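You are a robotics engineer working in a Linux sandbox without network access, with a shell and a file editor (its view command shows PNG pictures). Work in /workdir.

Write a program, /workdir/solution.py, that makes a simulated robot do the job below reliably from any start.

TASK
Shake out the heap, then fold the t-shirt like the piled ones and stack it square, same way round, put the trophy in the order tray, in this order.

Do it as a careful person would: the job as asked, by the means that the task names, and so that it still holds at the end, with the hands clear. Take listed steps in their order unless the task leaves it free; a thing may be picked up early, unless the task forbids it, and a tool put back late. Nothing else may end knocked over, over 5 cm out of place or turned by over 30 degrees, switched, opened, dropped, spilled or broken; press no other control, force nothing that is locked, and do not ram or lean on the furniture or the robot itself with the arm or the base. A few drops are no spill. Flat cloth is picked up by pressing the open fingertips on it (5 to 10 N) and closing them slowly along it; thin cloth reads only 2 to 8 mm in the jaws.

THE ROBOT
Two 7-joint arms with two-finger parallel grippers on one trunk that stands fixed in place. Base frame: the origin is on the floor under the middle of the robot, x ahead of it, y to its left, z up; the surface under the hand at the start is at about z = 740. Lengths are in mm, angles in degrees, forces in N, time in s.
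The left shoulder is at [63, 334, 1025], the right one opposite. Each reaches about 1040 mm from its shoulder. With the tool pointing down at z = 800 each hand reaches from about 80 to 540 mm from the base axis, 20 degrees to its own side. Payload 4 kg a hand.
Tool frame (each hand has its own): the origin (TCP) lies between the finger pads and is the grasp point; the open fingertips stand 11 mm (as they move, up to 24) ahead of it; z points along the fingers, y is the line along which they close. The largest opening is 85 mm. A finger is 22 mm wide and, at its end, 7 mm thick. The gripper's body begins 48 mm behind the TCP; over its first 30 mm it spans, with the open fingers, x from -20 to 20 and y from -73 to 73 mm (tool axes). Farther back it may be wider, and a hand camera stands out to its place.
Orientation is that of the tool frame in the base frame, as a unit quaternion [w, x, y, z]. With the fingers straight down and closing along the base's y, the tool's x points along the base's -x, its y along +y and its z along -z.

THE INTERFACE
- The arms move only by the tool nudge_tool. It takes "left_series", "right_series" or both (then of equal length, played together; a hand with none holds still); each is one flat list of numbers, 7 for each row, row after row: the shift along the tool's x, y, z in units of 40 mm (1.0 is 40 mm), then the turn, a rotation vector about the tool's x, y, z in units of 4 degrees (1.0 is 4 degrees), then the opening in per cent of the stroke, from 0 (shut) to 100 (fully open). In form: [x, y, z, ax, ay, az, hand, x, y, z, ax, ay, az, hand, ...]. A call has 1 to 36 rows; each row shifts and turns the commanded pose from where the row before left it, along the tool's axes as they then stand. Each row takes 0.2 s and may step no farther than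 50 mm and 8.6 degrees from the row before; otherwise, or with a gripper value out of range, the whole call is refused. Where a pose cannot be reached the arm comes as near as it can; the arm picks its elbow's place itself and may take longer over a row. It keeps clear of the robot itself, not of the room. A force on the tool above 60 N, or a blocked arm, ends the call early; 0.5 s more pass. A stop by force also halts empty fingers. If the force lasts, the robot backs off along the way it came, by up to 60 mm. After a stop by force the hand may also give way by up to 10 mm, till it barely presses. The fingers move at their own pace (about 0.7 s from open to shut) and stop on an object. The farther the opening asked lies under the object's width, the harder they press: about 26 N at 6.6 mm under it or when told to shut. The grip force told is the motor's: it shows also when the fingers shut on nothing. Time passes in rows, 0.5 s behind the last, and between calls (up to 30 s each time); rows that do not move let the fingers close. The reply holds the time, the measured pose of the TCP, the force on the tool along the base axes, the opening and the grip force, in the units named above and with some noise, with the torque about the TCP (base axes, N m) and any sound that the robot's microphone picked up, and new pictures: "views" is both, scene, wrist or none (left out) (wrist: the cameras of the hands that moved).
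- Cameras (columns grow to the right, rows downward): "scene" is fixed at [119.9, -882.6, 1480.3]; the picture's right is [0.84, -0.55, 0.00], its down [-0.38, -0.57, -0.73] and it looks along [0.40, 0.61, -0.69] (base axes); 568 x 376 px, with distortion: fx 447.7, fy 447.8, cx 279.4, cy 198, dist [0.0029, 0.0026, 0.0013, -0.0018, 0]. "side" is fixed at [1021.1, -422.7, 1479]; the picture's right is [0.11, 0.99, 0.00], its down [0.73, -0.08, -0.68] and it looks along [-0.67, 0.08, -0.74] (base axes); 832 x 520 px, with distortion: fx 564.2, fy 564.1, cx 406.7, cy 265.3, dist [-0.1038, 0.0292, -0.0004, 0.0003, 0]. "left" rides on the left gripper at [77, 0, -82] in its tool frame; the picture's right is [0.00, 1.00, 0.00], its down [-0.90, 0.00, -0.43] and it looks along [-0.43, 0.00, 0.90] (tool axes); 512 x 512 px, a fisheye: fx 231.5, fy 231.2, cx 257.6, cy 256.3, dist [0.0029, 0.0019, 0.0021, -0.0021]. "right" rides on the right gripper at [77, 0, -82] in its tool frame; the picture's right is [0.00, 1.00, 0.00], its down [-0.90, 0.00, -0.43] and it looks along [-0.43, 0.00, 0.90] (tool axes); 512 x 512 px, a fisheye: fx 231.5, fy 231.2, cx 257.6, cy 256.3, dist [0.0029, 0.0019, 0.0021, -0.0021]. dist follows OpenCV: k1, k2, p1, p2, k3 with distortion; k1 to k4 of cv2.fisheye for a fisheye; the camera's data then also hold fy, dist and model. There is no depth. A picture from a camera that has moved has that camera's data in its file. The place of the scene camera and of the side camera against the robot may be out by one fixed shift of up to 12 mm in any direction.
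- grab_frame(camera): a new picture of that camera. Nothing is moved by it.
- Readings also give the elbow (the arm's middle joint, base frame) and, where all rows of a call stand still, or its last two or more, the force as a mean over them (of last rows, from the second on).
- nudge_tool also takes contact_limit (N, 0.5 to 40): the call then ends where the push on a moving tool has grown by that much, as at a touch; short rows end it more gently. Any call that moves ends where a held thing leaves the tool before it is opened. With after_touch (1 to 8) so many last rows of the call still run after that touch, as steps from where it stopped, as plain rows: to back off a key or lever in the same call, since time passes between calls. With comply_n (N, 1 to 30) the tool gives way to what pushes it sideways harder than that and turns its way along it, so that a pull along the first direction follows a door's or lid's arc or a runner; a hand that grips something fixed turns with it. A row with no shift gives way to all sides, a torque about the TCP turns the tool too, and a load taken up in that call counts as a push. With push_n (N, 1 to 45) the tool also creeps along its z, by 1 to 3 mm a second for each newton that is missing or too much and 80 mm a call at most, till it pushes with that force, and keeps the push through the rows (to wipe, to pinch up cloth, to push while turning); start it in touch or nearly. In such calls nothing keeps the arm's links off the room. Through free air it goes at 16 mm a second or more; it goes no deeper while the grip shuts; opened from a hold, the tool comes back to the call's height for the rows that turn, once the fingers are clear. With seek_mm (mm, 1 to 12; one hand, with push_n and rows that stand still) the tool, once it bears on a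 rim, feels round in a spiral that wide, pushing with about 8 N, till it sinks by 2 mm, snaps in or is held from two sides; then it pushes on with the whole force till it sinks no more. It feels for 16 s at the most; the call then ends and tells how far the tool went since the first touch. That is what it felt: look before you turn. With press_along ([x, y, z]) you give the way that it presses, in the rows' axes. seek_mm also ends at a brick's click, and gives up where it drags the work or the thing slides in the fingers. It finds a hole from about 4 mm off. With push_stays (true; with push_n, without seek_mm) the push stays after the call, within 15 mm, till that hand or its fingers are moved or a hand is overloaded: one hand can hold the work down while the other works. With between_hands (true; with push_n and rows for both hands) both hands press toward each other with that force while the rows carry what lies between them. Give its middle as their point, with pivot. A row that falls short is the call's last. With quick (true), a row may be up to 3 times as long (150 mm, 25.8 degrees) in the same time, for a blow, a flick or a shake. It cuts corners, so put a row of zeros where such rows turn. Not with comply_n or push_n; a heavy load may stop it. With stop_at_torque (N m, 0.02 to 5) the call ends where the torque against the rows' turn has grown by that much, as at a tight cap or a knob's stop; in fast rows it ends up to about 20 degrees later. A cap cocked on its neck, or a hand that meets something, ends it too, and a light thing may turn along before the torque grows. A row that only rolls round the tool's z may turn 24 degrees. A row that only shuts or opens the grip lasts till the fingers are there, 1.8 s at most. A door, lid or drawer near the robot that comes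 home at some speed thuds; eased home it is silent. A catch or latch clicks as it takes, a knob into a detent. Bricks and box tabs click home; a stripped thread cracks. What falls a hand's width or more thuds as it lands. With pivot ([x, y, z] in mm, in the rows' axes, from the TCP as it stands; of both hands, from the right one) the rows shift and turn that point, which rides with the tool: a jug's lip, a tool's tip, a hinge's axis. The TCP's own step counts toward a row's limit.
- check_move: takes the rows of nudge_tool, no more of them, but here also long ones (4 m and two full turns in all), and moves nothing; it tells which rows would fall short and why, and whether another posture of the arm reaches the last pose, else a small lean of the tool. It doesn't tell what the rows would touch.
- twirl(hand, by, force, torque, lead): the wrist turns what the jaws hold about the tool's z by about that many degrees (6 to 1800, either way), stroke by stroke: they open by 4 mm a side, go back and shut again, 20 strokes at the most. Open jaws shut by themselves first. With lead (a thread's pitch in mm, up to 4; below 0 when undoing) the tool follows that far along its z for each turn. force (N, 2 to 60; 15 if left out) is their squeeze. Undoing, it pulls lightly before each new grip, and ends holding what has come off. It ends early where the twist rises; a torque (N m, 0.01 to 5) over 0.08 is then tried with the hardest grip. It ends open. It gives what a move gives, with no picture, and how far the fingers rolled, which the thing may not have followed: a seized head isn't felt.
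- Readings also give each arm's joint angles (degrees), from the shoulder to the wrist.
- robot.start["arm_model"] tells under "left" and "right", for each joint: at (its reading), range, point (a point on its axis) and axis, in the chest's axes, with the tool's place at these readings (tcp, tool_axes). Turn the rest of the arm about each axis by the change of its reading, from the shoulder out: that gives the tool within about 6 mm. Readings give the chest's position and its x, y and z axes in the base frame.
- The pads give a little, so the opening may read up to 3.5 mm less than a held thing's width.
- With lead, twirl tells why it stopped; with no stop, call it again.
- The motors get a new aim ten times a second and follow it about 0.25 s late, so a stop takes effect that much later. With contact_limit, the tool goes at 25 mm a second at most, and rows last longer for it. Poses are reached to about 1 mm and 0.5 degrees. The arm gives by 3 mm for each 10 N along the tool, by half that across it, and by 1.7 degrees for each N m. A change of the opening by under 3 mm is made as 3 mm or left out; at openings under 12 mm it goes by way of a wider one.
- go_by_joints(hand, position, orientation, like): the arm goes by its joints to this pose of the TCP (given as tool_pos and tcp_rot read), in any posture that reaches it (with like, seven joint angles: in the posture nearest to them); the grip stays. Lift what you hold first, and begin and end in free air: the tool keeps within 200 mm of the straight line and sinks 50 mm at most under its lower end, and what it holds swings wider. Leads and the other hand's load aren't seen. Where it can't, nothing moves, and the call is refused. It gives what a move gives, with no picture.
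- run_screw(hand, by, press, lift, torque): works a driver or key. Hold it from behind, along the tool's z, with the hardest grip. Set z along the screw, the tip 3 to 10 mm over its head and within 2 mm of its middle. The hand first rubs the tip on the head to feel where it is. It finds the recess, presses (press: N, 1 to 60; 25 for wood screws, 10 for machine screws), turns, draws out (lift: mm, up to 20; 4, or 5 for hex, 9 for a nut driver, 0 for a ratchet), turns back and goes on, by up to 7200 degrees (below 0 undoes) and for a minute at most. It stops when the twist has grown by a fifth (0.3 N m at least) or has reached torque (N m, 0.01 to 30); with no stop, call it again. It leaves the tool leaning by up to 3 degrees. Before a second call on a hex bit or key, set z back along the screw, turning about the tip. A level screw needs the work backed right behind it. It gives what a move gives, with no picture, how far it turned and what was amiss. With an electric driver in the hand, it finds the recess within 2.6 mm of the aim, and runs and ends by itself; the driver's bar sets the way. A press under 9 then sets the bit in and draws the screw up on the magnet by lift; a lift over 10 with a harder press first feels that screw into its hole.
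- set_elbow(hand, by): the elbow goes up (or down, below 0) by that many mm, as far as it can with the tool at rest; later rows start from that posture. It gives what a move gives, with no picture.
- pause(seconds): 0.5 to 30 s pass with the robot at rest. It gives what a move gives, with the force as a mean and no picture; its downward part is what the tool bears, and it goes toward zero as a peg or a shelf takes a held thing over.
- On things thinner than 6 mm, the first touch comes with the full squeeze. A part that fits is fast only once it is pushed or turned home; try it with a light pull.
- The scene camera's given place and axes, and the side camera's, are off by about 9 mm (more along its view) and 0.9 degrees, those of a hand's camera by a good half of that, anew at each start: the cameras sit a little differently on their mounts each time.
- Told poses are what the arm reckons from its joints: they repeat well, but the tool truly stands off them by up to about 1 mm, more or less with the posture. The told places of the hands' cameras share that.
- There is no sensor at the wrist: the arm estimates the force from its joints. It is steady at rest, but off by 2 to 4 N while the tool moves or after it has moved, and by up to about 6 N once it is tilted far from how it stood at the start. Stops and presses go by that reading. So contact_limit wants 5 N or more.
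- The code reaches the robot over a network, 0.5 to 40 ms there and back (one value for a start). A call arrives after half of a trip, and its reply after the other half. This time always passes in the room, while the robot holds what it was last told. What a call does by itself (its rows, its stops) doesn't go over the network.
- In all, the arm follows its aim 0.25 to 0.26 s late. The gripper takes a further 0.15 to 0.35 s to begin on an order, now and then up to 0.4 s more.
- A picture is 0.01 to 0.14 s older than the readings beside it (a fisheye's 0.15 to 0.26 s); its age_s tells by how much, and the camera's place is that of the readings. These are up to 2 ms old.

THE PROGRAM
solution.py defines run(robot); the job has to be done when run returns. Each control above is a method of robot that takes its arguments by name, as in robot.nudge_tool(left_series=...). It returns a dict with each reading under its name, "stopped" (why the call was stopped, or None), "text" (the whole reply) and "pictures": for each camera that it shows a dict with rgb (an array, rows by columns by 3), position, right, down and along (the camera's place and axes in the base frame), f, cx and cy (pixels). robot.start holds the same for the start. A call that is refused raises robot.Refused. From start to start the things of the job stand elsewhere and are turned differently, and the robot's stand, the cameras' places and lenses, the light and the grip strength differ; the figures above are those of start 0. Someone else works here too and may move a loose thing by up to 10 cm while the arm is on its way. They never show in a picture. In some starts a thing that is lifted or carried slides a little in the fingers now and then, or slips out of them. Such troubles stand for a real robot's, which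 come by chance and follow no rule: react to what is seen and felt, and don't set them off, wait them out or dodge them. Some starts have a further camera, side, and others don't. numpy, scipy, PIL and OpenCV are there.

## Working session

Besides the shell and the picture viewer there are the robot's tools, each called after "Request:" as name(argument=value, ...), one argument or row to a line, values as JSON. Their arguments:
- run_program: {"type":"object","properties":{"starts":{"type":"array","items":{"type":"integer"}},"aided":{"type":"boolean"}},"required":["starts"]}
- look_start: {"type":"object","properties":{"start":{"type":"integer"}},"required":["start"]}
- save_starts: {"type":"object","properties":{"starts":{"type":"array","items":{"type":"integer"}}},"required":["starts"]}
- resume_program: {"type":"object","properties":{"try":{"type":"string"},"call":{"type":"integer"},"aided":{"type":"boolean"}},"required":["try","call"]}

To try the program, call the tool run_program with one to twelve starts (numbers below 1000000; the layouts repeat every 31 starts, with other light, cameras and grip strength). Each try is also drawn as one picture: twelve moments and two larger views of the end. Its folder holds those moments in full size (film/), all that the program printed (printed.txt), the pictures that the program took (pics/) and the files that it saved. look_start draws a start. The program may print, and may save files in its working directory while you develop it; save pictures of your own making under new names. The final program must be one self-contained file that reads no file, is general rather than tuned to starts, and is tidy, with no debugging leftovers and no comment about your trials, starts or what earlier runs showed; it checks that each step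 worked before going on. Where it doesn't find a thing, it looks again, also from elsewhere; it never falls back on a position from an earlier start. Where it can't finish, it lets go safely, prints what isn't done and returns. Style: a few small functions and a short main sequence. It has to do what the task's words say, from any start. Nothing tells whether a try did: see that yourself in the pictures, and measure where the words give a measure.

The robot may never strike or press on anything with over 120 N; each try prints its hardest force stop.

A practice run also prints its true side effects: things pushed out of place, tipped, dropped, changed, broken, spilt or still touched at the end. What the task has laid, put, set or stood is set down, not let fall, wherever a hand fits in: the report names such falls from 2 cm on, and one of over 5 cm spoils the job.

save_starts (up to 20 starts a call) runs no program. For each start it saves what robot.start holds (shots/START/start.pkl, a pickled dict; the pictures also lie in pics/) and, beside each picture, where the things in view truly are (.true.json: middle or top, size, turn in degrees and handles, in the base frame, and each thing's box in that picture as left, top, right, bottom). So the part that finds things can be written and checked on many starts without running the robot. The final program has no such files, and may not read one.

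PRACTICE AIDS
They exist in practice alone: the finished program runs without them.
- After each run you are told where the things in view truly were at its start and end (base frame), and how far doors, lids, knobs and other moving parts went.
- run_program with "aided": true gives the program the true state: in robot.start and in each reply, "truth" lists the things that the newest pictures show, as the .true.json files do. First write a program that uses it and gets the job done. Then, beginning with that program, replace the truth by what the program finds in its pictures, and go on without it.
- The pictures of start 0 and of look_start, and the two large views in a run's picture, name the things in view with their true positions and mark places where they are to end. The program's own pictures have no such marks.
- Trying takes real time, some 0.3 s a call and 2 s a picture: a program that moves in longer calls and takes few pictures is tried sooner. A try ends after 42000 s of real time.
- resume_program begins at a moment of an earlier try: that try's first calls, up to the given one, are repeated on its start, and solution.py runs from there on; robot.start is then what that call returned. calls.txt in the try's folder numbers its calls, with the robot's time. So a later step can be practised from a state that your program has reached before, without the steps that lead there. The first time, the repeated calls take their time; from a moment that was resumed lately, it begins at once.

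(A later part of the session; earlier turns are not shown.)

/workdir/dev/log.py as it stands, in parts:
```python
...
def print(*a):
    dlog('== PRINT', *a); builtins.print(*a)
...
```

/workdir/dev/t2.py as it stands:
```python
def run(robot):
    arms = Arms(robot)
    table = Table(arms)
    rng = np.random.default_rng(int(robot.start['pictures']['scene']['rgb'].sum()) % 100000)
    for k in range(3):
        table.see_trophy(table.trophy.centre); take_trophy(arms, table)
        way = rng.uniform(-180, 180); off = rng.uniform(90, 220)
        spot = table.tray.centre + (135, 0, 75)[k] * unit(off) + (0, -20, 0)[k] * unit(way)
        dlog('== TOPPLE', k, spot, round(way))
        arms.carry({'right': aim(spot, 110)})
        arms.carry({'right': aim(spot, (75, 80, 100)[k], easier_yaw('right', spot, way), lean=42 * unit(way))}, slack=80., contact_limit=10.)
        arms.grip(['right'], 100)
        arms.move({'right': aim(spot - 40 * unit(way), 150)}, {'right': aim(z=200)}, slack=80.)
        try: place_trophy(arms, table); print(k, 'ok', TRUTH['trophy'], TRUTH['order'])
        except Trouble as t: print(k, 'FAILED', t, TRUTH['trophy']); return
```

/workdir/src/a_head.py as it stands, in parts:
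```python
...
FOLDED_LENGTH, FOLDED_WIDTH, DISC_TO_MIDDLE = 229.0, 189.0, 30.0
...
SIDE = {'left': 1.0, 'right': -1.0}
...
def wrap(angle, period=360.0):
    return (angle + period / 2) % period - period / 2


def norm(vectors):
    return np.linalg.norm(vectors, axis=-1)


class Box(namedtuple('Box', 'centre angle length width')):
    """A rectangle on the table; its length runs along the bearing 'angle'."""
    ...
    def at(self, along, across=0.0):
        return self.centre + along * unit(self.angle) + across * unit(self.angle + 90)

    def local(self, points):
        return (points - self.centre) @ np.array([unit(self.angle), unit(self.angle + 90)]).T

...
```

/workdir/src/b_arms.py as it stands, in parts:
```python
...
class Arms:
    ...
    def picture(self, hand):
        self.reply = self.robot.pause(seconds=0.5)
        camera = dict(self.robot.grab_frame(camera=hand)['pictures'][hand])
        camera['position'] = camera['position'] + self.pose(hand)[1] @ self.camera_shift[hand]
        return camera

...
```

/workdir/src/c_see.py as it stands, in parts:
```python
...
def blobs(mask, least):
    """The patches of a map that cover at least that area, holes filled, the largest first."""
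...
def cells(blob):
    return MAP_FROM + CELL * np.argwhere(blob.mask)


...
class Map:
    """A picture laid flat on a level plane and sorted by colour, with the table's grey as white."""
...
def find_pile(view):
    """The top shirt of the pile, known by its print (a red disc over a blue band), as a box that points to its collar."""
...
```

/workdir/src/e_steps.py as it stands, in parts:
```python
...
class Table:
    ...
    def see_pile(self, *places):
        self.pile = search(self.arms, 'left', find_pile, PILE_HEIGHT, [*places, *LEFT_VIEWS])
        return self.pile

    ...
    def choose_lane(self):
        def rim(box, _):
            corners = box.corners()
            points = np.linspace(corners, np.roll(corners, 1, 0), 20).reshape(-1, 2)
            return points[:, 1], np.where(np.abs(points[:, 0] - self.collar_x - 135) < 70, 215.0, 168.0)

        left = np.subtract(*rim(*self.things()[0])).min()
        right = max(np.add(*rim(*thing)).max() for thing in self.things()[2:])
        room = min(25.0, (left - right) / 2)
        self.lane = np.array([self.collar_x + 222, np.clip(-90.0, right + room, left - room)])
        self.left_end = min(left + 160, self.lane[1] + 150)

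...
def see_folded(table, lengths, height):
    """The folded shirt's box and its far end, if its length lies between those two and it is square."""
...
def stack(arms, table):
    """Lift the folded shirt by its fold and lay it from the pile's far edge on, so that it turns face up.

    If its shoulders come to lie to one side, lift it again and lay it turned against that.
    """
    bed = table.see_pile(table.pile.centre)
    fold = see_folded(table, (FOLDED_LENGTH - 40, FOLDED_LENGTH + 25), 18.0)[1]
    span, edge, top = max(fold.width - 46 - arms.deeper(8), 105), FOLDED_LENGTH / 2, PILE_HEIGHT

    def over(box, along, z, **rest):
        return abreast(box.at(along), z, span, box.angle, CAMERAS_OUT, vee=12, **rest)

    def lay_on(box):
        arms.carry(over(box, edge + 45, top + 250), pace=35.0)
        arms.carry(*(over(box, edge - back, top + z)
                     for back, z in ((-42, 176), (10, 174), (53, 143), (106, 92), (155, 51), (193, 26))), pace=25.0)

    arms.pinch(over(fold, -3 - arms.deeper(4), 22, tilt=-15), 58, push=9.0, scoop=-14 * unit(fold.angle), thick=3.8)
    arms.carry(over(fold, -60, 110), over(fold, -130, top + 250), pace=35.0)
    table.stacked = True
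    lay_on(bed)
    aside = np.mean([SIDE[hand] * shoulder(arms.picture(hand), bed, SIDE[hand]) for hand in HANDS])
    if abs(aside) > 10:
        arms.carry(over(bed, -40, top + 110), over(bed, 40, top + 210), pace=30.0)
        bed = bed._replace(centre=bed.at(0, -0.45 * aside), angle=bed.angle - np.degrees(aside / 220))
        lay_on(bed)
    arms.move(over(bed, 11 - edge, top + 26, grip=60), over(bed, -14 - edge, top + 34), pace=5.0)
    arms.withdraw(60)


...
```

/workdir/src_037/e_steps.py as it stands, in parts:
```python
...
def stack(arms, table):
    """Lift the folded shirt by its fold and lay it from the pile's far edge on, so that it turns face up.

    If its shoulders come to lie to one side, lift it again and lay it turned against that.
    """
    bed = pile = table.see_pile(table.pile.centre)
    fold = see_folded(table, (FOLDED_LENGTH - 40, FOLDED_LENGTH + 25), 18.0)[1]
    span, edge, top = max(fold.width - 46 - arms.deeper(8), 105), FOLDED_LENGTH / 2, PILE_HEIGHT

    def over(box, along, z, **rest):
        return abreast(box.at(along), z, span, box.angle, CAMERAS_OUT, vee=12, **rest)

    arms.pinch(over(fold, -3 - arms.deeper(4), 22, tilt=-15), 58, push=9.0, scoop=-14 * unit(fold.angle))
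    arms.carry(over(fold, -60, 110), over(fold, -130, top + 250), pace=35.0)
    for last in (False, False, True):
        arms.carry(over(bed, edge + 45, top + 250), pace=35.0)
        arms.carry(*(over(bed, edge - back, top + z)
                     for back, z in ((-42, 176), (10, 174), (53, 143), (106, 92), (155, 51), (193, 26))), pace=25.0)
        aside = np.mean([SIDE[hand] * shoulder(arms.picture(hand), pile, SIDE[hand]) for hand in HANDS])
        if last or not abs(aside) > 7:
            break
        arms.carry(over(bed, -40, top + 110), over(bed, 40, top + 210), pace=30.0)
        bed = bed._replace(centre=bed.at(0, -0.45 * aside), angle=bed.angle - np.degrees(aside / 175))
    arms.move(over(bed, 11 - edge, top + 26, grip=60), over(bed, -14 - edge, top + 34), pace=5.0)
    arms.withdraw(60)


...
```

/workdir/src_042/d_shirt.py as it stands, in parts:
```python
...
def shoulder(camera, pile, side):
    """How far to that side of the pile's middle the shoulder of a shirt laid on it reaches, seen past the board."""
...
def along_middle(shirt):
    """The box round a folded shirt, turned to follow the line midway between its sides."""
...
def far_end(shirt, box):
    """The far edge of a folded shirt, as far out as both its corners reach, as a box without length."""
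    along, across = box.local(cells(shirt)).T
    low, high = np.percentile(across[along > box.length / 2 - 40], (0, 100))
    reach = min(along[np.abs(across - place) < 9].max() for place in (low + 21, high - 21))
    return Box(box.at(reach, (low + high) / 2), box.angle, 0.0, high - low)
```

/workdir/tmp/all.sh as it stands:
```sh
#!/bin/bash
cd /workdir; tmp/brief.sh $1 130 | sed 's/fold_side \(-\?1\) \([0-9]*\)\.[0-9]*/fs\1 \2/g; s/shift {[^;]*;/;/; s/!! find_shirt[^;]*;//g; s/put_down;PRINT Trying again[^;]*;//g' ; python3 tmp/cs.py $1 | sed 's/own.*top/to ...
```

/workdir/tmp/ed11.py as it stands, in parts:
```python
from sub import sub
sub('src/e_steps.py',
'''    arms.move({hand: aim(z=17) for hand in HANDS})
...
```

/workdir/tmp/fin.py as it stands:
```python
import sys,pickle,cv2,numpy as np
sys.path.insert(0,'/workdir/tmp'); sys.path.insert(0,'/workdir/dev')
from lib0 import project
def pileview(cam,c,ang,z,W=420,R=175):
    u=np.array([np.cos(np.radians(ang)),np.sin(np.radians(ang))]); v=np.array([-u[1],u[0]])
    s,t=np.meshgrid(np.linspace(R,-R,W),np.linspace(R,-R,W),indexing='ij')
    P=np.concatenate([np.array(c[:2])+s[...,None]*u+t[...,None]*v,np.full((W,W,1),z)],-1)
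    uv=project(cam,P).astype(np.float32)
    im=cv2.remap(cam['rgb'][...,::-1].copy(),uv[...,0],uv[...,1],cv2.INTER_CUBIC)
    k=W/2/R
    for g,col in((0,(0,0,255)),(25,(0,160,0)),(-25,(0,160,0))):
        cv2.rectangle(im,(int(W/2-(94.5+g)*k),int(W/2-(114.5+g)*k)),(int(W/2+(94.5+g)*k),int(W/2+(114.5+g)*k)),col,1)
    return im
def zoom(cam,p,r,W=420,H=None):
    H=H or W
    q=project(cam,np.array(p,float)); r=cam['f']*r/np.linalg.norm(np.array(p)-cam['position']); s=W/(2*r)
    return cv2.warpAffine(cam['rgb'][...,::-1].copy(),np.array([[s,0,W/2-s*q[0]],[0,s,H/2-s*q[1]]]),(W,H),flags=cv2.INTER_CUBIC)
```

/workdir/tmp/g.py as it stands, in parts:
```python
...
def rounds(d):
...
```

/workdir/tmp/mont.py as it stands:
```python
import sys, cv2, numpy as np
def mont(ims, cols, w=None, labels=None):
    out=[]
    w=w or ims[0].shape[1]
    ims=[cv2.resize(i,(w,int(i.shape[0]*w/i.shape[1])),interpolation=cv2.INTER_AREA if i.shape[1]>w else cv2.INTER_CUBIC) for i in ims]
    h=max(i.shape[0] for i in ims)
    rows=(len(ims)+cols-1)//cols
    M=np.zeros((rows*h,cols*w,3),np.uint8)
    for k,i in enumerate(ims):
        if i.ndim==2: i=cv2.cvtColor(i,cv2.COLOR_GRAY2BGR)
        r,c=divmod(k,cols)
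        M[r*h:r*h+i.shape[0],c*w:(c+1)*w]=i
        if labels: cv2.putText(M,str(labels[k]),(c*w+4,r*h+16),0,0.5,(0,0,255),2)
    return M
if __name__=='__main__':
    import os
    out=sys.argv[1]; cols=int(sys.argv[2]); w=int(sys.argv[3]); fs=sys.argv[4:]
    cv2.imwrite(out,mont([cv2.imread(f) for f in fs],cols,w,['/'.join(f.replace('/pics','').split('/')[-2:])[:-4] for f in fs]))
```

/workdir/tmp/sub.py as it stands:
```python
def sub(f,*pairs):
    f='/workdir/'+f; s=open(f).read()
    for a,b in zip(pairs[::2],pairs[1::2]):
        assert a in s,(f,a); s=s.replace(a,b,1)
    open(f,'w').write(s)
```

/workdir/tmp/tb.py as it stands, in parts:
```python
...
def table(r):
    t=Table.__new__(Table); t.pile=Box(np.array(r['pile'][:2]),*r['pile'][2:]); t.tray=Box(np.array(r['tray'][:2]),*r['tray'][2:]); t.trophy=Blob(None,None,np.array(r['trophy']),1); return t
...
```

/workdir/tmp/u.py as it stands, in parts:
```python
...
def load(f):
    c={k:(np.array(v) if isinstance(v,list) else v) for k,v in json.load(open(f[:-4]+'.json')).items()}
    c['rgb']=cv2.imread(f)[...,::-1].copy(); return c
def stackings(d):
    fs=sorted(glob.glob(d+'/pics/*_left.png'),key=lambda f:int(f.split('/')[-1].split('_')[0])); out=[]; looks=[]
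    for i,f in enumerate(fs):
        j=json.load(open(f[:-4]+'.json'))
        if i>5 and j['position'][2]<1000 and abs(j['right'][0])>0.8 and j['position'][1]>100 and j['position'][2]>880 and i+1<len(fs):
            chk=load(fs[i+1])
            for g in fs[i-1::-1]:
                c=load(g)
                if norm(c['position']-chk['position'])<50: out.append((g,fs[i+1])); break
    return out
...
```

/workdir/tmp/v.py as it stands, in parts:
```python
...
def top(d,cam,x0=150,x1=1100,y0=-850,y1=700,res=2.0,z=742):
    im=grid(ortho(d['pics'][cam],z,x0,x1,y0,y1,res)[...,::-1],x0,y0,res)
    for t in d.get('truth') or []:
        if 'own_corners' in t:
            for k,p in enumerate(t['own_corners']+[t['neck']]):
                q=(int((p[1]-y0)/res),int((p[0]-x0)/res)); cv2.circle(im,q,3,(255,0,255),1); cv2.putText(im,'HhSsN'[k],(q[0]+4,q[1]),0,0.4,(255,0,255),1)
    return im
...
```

```bash
cd /workdir; python3 tmp/cs.py 037 038 042 | sed 's/own.*top/top/'; python3 tmp/w.py 042; cat tmp/w.py; python3 tmp/g.py 042 6 300 stack,pile
```

```text
037_start101 [17. -6.]   0.1 sil [-123. -106.] [134. 101.] neck [110.  -8.] 1 top 36 0.26
037_start102 [5. 1.]  -2.0 sil [-124. -107.] [136. 104.] neck [110.  -2.] 5 top 36 0.27
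037_start114 [  9. -19.]  -5.2 sil [-121. -120.] [137. 126.] neck [115. -57.] 4 top 38 0.3
/037_start87 [ -3. -11.] -10.9 sil [-139. -116.] [135. 101.] neck [ 89. -29.] 3 top 36 0.26
/037_start88 [-3.  9.]  -7.5 sil [-132. -125.] [135.  98.] neck [108.  -4.] 9 top 37 0.28
/037_start88 [-6. -4.]  -5.8 sil [-125. -106.] [135.  98.] neck [ 93. -19.] 11 top 38 0.25
/037_start89 [11. -7.] -10.6 sil [-124. -115.] [136. 100.] neck [108. -26.] 1 top 38 0.26
/037_start91 [-3. -0.]  -6.0 sil [-129. -110.] [134.  99.] neck [96. -9.] 1 top 35 0.26
/037_start96 [ 21. -13.]  -7.1 sil [-123. -107.] [136.  99.] neck [117. -34.] -2 top 43 0.27
/037_start97 [19.  7.]  -1.8 sil [-125. -105.] [135. 114.] neck [122.   4.] -2 top 39 0.29
/037_start98 [-2. -4.]  -6.0 sil [-124. -107.] [136.  99.] neck [101. -15.] 4 top 37 0.27
/037_start99 [8. 0.]  -5.4 sil [-130. -112.] [137.  99.] neck [110. -12.] 2 top 37 0.27
038_start103 [29.  3.]  -0.1 sil [-124. -106.] [134. 110.] neck [116.  -1.] -5 top 40 0.27
038_start104 [-1.  9.]   2.7 sil [-122. -105.] [134. 104.] neck [102.   4.] 3 top 39 0.27
038_start106 [16. -2.]  -3.4 sil [-123. -106.] [136.  99.] neck [108. -12.] 1 top 42 0.26
038_start107 [17. -4.]  -1.7 sil [-122. -105.] [135. 105.] neck [106. -12.] 1 top 34 0.29
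038_start108 [11.  9.]   1.1 sil [-122. -103.] [134. 105.] neck [106.   3.] 1 top 36 0.26
038_start109 [ 5. -0.]  -0.8 sil [-123. -108.] [136. 107.] neck [108.  15.] 9 top 40 0.27
038_start110 [13. -4.]   0.0 sil [-121. -103.] [134. 112.] neck [104.  -3.] 1 top 38 0.28
038_start111 [ 9. 18.]   1.5 sil [-124. -113.] [137. 107.] neck [115.  15.] -1 top 39 0.29
038_start112 [3. 5.]   0.3 sil [-122. -105.] [136. 114.] neck [105.  -0.] 1 top 37 0.28
038_start113 [-8.  6.]  -4.3 sil [-127. -110.] [135. 104.] neck [93.  1.] 12 top 38 0.27
038_start115 [ 4. 14.]   6.7 sil [-123. -105.] [136. 126.] neck [98. 27.] 3 top 33 0.27
038_start115 [5. 1.]  -1.2 sil [-121. -105.] [136. 103.] neck [103.  -4.] 10 top 36 0.26
038_start116 [18. -3.]  -0.7 sil [-121. -104.] [133. 101.] neck [112.  -7.] 0 top 37 0.27
042_start118 [5. 4.]   2.0 sil [-123. -107.] [137. 114.] neck [101.  12.] 9 top 33 0.26
042_start119 [-6. 12.]   1.0 sil [-134. -106.] [136. 106.] neck [93. 10.] 1 top 46 0.26
042_start120 [3. 3.]   0.7 sil [-122. -105.] [136. 111.] neck [104.  -3.] 1 top 34 0.28
042_start121 [-1.  5.]  -3.6 sil [-122. -106.] [136. 108.] neck [107.   5.] 4 top 35 0.27
042_start122 [ 9. -0.]   2.4 sil [-122. -105.] [134.  98.] neck [104.   6.] 1 top 36 0.26
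042_start123 [13.  3.]   1.1 sil [-126. -107.] [135. 110.] neck [108.   0.] 1 top 33 0.28
042_start126 [1. 7.]   2.6 sil [-123. -104.] [135. 116.] neck [95. 16.] 7 top 39 0.27
042_start127 [20. -1.]  -0.1 sil [-125. -105.] [134. 100.] neck [115.  -5.] -1 top 33 0.27
042_start128 [-21.   9.]  -3.6 sil [-131. -108.] [136. 102.] neck [87.  7.] 16 top 37 0.27
042_start129 [-7. 12.]   1.5 sil [-120. -106.] [135. 107.] neck [98. 11.] 10 top 38 0.26
042_start130 [-0. 11.]   1.8 sil [-121. -106.] [135. 118.] neck [103.  14.] 1 top 38 0.29
042_start145 [-6.  5.]   1.3 sil [-123. -106.] [135. 115.] neck [100.   4.] 6 top 33 0.28
  118 | fo z8 F8 w4.1 z8 F7 w5.2 | st z12 F5 w8.1 z12 F5 w7.8
  119 | fo z8 F9 w4.8 z7 F8 w2.9 | st z12 F7 w8.8 z10 F5 w8.8
  120 | fo z9 F8 w5.3 z9 F8 w3.1 | st z12 F6 w6.5 z16 F4 w6.5
  121 | fo z9 F9 w4.0 z8 F8 w3.6 | st z14 F7 w6.0 z11 F5 w6.4
  122 | fo z9 F9 w4.4 z7 F8 w4.8 | st z13 F5 w7.6 z12 F6 w7.1
  123 !!find_shirt | fo z9 F10 w4.3 z7 F8 w3.6 | st z12 F4 w6.8 z12 F6 w6.8
  126 | fo z8 F8 w4.1 z5 F8 w4.8 | st z11 F5 w7.7 z11 F6 w7.2
  127 | fo z8 F8 w3.6 z8 F8 w3.2 | st z10 F4 w6.1 z13 F6 w6.1
  128 | fo z8 F8 w4.4 z8 F8 w3.6 | st z14 F8 w6.8 z14 F8 w6.8 !!check_stack !!find_shirt !!find_shirt !!find_shirt !!find_shirt
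  129 | fo z9 F7 w6.5 z7 F8 w4.1 | st z12 F6 w4.8 z13 F6 w5.6
  130 | fo z10 F8 w3.6 z7 F8 w3.6 | st z9 F7 w3.6 z11 F6 w5.6 | st z10 F7 w4.8 z11 F7 w6.4
  145 | fo z9 F7 w6.1 z7 F7 w3.6 | st z10 F6 w6.5 z10 F6 w8.0
import sys,re,glob
for d in sorted(glob.glob(f'/workdir/runs/{sys.argv[1]}_start*')):
    out=d.split('start')[1].rjust(5); st=None
    for l in open(d+'/log.txt'):
        if l.startswith('VARIANT') and 'V' not in out: out+=' V'+l[8:].strip()
        if l.startswith('== ') and 'PRINT' not in l and 'put_down' not in l: st=l.split()[1]
        if l.startswith('[pinch') and ' w' in l and st in('fold_across','stack'):
            m=re.findall(r'[lr] \[(-?\d+),(-?\d+),(-?\d+)\] F\[.*?,(-?\d+)\] w([\d.]+)',l)
            if float(m[0][4])<15: out+=f' | {st[:2]} '+' '.join(f'z{a[2]} F{a[3]} w{a[4]}' for a in m)
        if l.startswith('!!') and 'Missed' not in l: out+=' !!'+l.split()[1]
    print(out)
```

View /workdir/tmp/a.jpg

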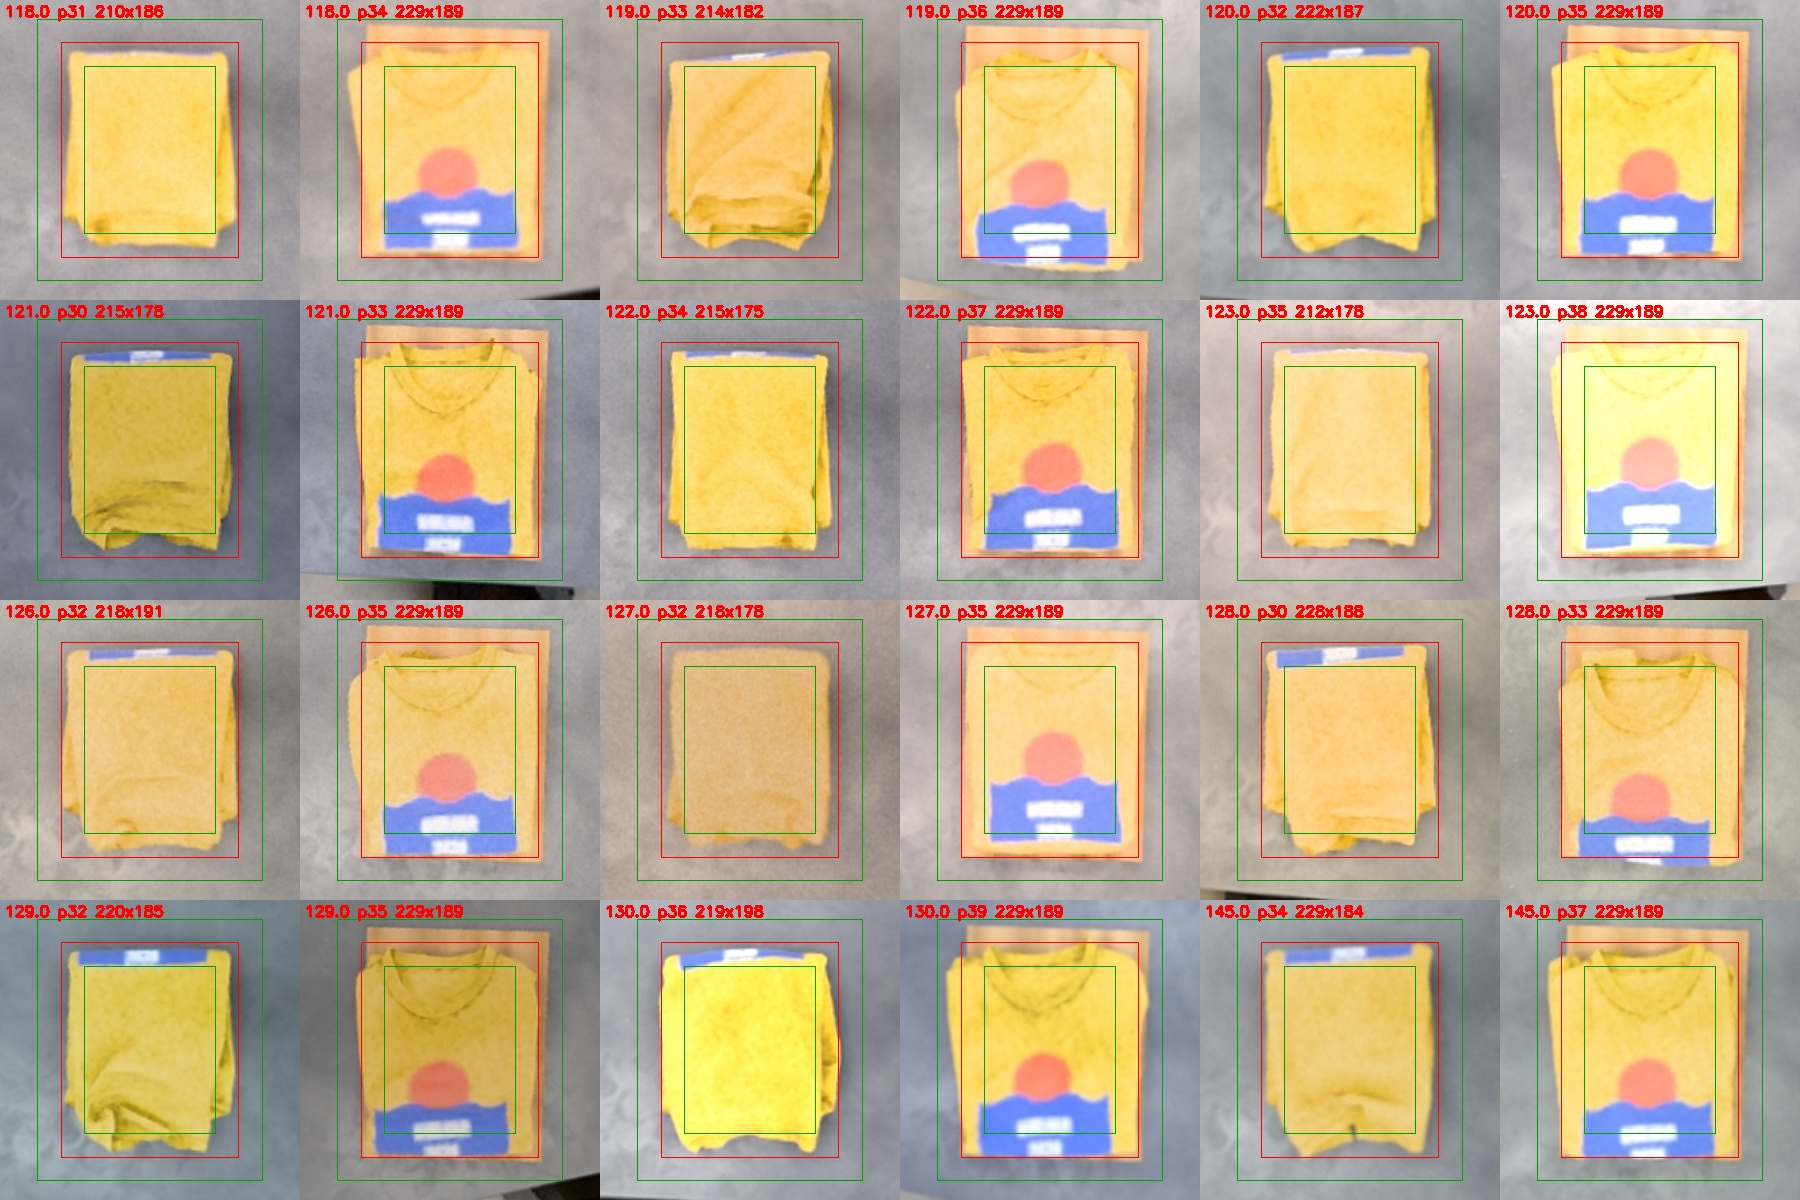

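```bash
cd /workdir; cp tmp/t.py tmp/ft.py; cat > tmp/t.py <<'E'
import sys,pickle,re
sys.path.insert(0,'/workdir/tmp')
from u import *
from g import rounds
rows=[]
def feats(cam,cen):
    v=Map(cam,18.); b=min(blobs(v.coloured,16000),key=lambda b:norm(b.centre-cen)); box=along_middle(b); f=far_end(b,box)
    al,ac=box.local(cells(b)).T; fe=[al[abs(ac-p)<9].max() for p in (60,-60)]
    bl=box.local(v.xy[v.blue&b.mask]); 
    return [box.length/2-box.local(f.centre)[0],fe[0]-fe[1],box.length,len(bl)*4/125,box.local(f.centre)[1]]
def edge(cam,pile):
    v=Map(cam,75.); L=pile.local(v.xy[v.blue]); L=L[norm(L)<170]; top=find_pile(Map(cam,78.))
    return [np.percentile(L[:,0],1),*(pile.local(top.at(40))-[47,0]),wrap(top.angle-pile.angle)]
for d in sorted(glob.glob('/workdir/runs/038_*')+glob.glob('/workdir/runs/042_*')):
    for r in rounds(d):
        if 'pile' not in r: continue
        cam=list(pickle.load(open(f"{d}/{r['stack'][0]}.pkl",'rb'))['pics'].values())[0]
        P=pickle.load(open(f"{d}/{r['pile'][0]}.pkl",'rb')); p=r['pile'][1]; pile=Box(np.array(p[:2]),p[2],0,0)
        rows.append((d[-4:],feats(cam,np.array(r['stack'][1][:2]))+edge(P['pics']['left'],pile)))
for d in sorted(glob.glob('/workdir/runs/043_*')):
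    for a,b in stackings(d):
        n=lambda f:int(f.split('/')[-1].split('_')[0])
        fs=[load(f) for f in sorted(glob.glob(d+'/pics/*.png'),key=n) if n(a)<n(f)<n(b)]; cam=[c for c in fs if c['position'][2]>1100][-1]
        rows.append((d[-4:],feats(cam,cam['position'][:2])+edge(load(b),find_pile(Map(load(a),48.)))))
np.set_printoptions(precision=1)
print('excess skew len blue off | blue-edge chest lat ang')
for n,r in rows: print(n,np.array(r))
A=np.array([r for n,r in rows]); np.set_printoptions(precision=2); print(np.corrcoef(A.T)[:5,5:]); print(A.mean(0),A.std(0))
for k in (5,6,7,8):
    X=np.c_[A[:,:5]-A[:,:5].mean(0),np.ones(len(A))]; w=np.linalg.lstsq(X,A[:,k],rcond=None)[0]; print(k,w,(A[:,k]-X@w).std())
E
python3 tmp/t.py
```

```text
excess skew len blue off | blue-edge chest lat ang
t103 [  2.1   0.2 218.1   0.    0.8 -87.5  22.7   0.9   0.1]
t104 [   9.9   -8.   223.6    6.5    2.8 -111.    -6.5    9.2    1.9]
t106 [  1.4   0.  215.2   0.   -0.4 -94.8   8.6  -6.5  -4.1]
t107 [  3.   -1.4 209.8   0.   -0.4 -98.9   9.2  -7.   -3. ]
t108 [   8.2   -7.4  214.9    0.     1.3 -103.3    4.5    7.6    0.5]
t109 [   8.1   -4.2  208.7    5.    -0.7 -101.5   -1.7   -3.2   -1.4]
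t110 [   5.1   -5.5  210.4    0.     1.8 -100.6    6.3   -6.9   -1.1]
t111 [   4.     2.7  215.1    6.4   -0.5 -101.2    2.9   15.4    1.8]
t112 [   4.6   -3.3  217.4    6.2    2.  -107.2   -3.5    2.9   -0.2]
t113 [  13.   -10.4  213.1   10.9    6.3 -117.3  -15.4    2.    -4.2]
t115 [   3.5   -0.8  218.8    0.     2.4 -109.5   -3.1   15.6    6. ]
t115 [   1.9   -1.9  217.9    8.3   -0.2 -102.2   -1.5   -2.7   -1.7]
t116 [  3.2  -4.7 212.7   0.   -1.4 -93.2  12.8  -5.7  -2.1]
t118 [   0.9   -3.1  210.     0.     1.1 -100.3   -0.5    4.2    1.6]
t119 [  17.8  -18.1  216.5    0.4    1.8 -116.7  -11.7   11.6    0.5]
t120 [   5.3   -4.1  221.4    5.5    0.1 -106.4   -2.9    1.6    0.4]
t121 [   3.     0.2  215.5    6.1   -1.5 -105.6   -7.3    0.1   -3.6]
t122 [  10.1   11.3  216.2    0.9   -0.2 -101.2    4.1    0.2    2.2]
t123 [  1.1  -2.4 212.    0.   -1.1 -99.2   8.2   2.5   1.9]
t126 [   1.3   -0.3  217.8    4.9   -0.6 -106.8   -5.5    5.3    1.6]
t127 [  4.   -2.8 217.7   0.   -0.1 -93.4  14.9  -3.9  -0.6]
t128 [   5.1   -4.7  227.5   12.3    1.1 -119.8  -26.1    5.8   -3.1]
t129 [   2.9   -1.8  220.4   12.4    0.4 -108.1  -14.6   11.5    0.6]
t130 [   5.6    2.2  220.2    7.6    3.6 -109.6   -6.3    9.1    0.9]
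t145 [   3.8   -3.8  226.5   10.    -0.8 -111.2  -11.3    4.1    1.2]
1000 [   5.6    4.1  221.9    0.    -2.1 -101.8    5.   -29.    -8.5]
1000 [  8.4  -6.1 223.3   0.   -2.  -92.7  13.8  -8.7   0.4]
1001 [  15.2  -16.3  215.8    0.    -0.2 -117.8   -6.9   -6.6   -2.6]
1002 [  4.9   6.9 210.8   2.3   1.2 -99.3   5.3 -14.4  -4.7]
1003 [  2.   -3.  215.4   0.   -1.8 -95.3  14.    9.8   2.7]
1004 [  4.8  -1.8 217.1   0.   -0.2 -91.2  11.1  -4.6  -1.1]
1005 [   9.9    7.1  210.5    0.    -0.6 -100.3    2.9   -4.6    1.3]
1006 [  2.5  -0.6 217.    0.    0.9 -88.6  18.9  -2.    1.1]
1007 [  2.8   2.1 220.9   4.3  -1.1 -99.6   4.   -2.1   1.7]
1008 [  1.    3.8 213.8   0.    0.3 -98.9   3.8  -8.7  -1.9]
1009 [  3.4  -3.3 207.1   0.    0.3 -91.8  16.3 -17.7  -3.3]
1010 [  8.6  -8.6 225.    1.    1.8 -95.5   5.6   2.7   0.7]
1011 [   4.1    2.1  213.6    8.2    1.1 -103.2   -3.4   -0.7    1.6]
1011 [   4.7   -8.6  220.6    3.8    0.4 -105.1   -4.8   -6.4   -2.6]
[[-0.5  -0.34  0.07 -0.06]
 [ 0.4   0.28 -0.21  0.05]
 [-0.3  -0.35  0.25  0.14]
 [-0.6  -0.76  0.38 -0.02]
 [-0.43 -0.38  0.36  0.09]]
[   5.3    -2.42  216.67    3.15    0.4  -102.25    1.58   -0.49   -0.49] [ 3.88  5.66  4.9   3.95  1.63  7.95 10.19  8.82  2.62]
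5 [  -0.81    0.22   -0.03   -1.15   -0.33 -102.25] 4.785101578983391
6 [-0.73  0.19 -0.03 -1.92 -0.11  1.58] 5.5593981037975
7 [-0.26 -0.25  0.25  0.51  1.49 -0.49] 7.656686340527552
8 [-0.07  0.04  0.12 -0.11  0.32 -0.49] 2.5348528339616947
```

```bash
cd /workdir/tmp && python3 - <<'E'
from sub import sub
sub('src/e_steps.py',
"""    bed = table.see_pile(table.pile.centre)
    fold = see_folded(table, (FOLDED_LENGTH - 40, FOLDED_LENGTH + 25), 18.0)[1]
""","""    pile = table.see_pile(table.pile.centre)
    packet, fold = see_folded(table, (FOLDED_LENGTH - 40, FOLDED_LENGTH + 25), 18.0)
    past_fingers = packet.length / 2 - packet.local(fold.centre)[0]
    bed = pile._replace(centre=pile.at(0.7 * past_fingers - 2))
""",
"shoulder(arms.picture(hand), bed, SIDE[hand])","shoulder(arms.picture(hand), pile, SIDE[hand])")
E
cd ..; for d in runs/042_start120 runs/038_start113; do grep -A8 "== fold_side 1" $d/log.txt | grep -v find_shirt | cut -c1-420; done; for d in runs/03[78]_* runs/042_*; do grep -A5 "== fold_side 1" $d/log.txt | grep "^.pinch" | sed 's/real.*| r/r/' | tr '\n' ' '; echo; done | sort -t, -k2 -n | tail -16
```

```text
== fold_side 1 320.64444444444445
<p24 right t=286.5 real=1374>
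[pinch 7r] t=302.8 real=1395  | l [750,57,5] F[-2,1,1] w28.5 J[24,72,11,32,-11,70,-18] | r [437,119,12] F[-1,0,1] w28.5 J[87,52,36,111,55,-3,-104]
[pinch 5r] t=306.2 real=1461 stopped in row 5 (right hand): the force on the tool passed its limit at 60 N (the readings are from after the stop); the commanded pose is now the measured one | l [752,56,5] F[1,1,0] w2.5 J[24,72,11,32,-11,70,-18] | r [444,122,11] F[4,0,3] w2.8 J[86,52,36,110,55,-4,-104]
[fold_side 12r] t=309.2 real=1556  | l [750,-71,21] F[0,0,0] w2.5 J[33,73,11,30,-12,62,-27] | r [438,-99,21] F[0,1,3] w2.8 J[80,51,59,139,52,-38,-79]
<p25 right t=310.2 real=1587>
    beyond 20
<p26 left t=311.4 real=1620>
== fold_side 1 318.77777777777777
<p25 right t=274.3 real=1541>
[pinch 7r] t=291.2 real=1562  | l [758,31,6] F[0,4,0] w27.6 J[25,73,10,31,-10,68,-20] | r [455,106,13] F[0,-2,-1] w28.4 J[85,52,38,112,51,-6,-99]
[pinch 5r] t=295.3 real=1625 stopped in row 4 (right hand): the force on the tool passed its limit at 60 N (the readings are from after the stop); the commanded pose is now the measured one | l [760,30,5] F[0,2,2] w2.8 J[25,73,9,30,-10,68,-20] | r [464,109,11] F[1,-2,2] w2.0 J[84,53,38,110,51,-6,-98]
[fold_side 12r] t=298.4 real=1675  | l [753,-89,22] F[-1,3,1] w2.8 J[33,73,10,31,-10,59,-28] | r [445,-92,21] F[1,0,-1] w2.0 J[79,52,58,139,48,-38,-76]
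<p26 right t=299.4 real=1691>
    beyond 17
<p27 left t=300.6 real=1712>
[pinch 7r] t=278.4 r [453,85,12] F[0,0,2] w27.6 J[86,52,41,115,48,-9,-95] [pinch 5r] t=281.5 r [457,87,9] F[-2,-1,6] w2.3 J[85,53,41,114,48,-10,-95] [pinch 7r] t=869.3 r [436,61,14] F[0,-1,3] w28.1 J[90,52,46,121,44,-15,-92] [pinch 5r] t=872.0 r [439,62,10] F[-2,-1,6] w3.1 J[89,53,45,120,44,-15,-92] 
[pinch 7r] t=289.5 r [446,86,13] F[4,-3,1] w28.1 J[88,53,43,116,50,-11,-99] [pinch 5r] t=295.8 r [453,87,10] F[0,-6,8] w3.2 J[88,54,44,115,50,-11,-98] 
[pinch 7r] t=303.6 r [453,87,12] F[-1,1,0] w28.1 J[86,52,41,115,51,-9,-98] [pinch 5r] t=306.0 r [458,89,8] F[-2,-1,8] w1.9 J[86,53,41,114,50,-10,-98] 
[pinch 7r] t=280.9 r [445,94,12] F[1,0,0] w27.6 J[88,53,42,115,51,-10,-99] [pinch 5r] t=283.8 r [451,94,11] F[0,-2,8] w2.1 J[87,53,41,114,51,-9,-99] 
[pinch 7r] t=281.3 r [465,94,13] F[0,1,2] w28.0 J[84,52,39,113,50,-8,-95] [pinch 5r] t=284.2 r [470,96,10] F[-2,0,6] w2.4 J[83,53,39,112,49,-9,-95] 
[pinch 7r] t=282.6 r [432,94,13] F[-2,0,6] w28.1 J[91,53,44,116,53,-10,-103] [pinch 5r] t=286.0 r [435,95,10] F[-3,0,6] w0.7 J[90,54,44,116,52,-10,-103] [pinch 7r] t=920.1 r [433,62,12] F[-1,0,8] w28.1 J[88,51,42,121,35,-13,-83] [pinch 5r] t=922.4 r [433,61,12] F[-1,0,8] w2.5 J[88,51,42,121,35,-13,-83] 
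[pinch 7r] t=308.2 r [437,97,12] F[-1,1,-1] w28.1 J[89,52,41,114,53,-8,-102] [pinch 5r] t=314.5 r [444,99,9] F[0,-2,8] w2.4 J[88,53,42,114,52,-9,-102] 
[pinch 7r] t=285.6 r [435,102,13] F[1,0,-2] w28.4 J[90,53,42,114,56,-8,-105] [pinch 5r] t=287.7 r [442,105,9] F[-1,0,9] w2.0 J[89,54,42,113,55,-9,-105] 
[pinch 7r] t=291.2 r [455,106,13] F[0,-2,-1] w28.4 J[85,52,38,112,51,-6,-99] [pinch 5r] t=295.3 r [464,109,11] F[1,-2,2] w2.0 J[84,53,38,110,51,-6,-98] 
[pinch 7r] t=283.1 r [441,109,12] F[1,0,0] w27.6 J[88,53,39,112,54,-5,-104] [pinch 5r] t=285.9 r [447,110,8] F[0,-2,7] w3.6 J[87,53,38,111,54,-5,-104] 
[pinch 7r] t=301.1 r [435,109,13] F[3,1,0] w28.4 J[89,53,41,113,58,-6,-108] [pinch 5r] t=307.4 r [441,112,9] F[1,-1,9] w3.2 J[89,54,41,112,57,-7,-107] 
[pinch 7r] t=284.6 r [516,113,13] F[0,0,1] w28.0 J[71,51,27,103,55,0,-94] [pinch 5r] t=287.1 r [521,116,9] F[-1,0,8] w2.8 J[71,52,27,102,55,0,-94] 
[pinch 7r] t=283.2 r [452,114,12] F[0,1,2] w28.5 J[85,52,36,110,51,-4,-99] [pinch 5r] t=289.5 r [457,115,9] F[-2,0,8] w2.3 J[84,53,36,110,50,-4,-98] 
[pinch 7r] t=289.3 r [453,117,12] F[0,0,2] w27.6 J[84,52,35,110,50,-3,-97] [pinch 7r] t=327.1 r [456,115,12] F[0,-1,1] w28.3 J[84,52,36,110,50,-4,-97] 
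[pinch 7r] t=283.1 r [453,118,12] F[0,0,-3] w28.5 J[84,52,35,110,50,-2,-97] [pinch 5r] t=286.0 r [461,119,9] F[-1,0,7] w2.2 J[83,53,36,109,50,-4,-97] 
[pinch 7r] t=302.8 r [437,119,12] F[-1,0,1] w28.5 J[87,52,36,111,55,-3,-104] [pinch 5r] t=306.2 r [444,122,11] F[4,0,3] w2.8 J[86,52,36,110,55,-4,-104] 
```

```bash
cd /workdir; sed -i 's/np.clip(-90.0, right + room/np.clip(-115.0, right + room/' src/e_steps.py; ./dev.sh dev/t2.py; sed -i "s/print(k, 'ok', TRUTH\['trophy'\], TRUTH\['order'\])/print(k, 'ok', TRUTH['trophy']['centre'])/" solution.py
```

```text
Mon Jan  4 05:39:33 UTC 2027
```

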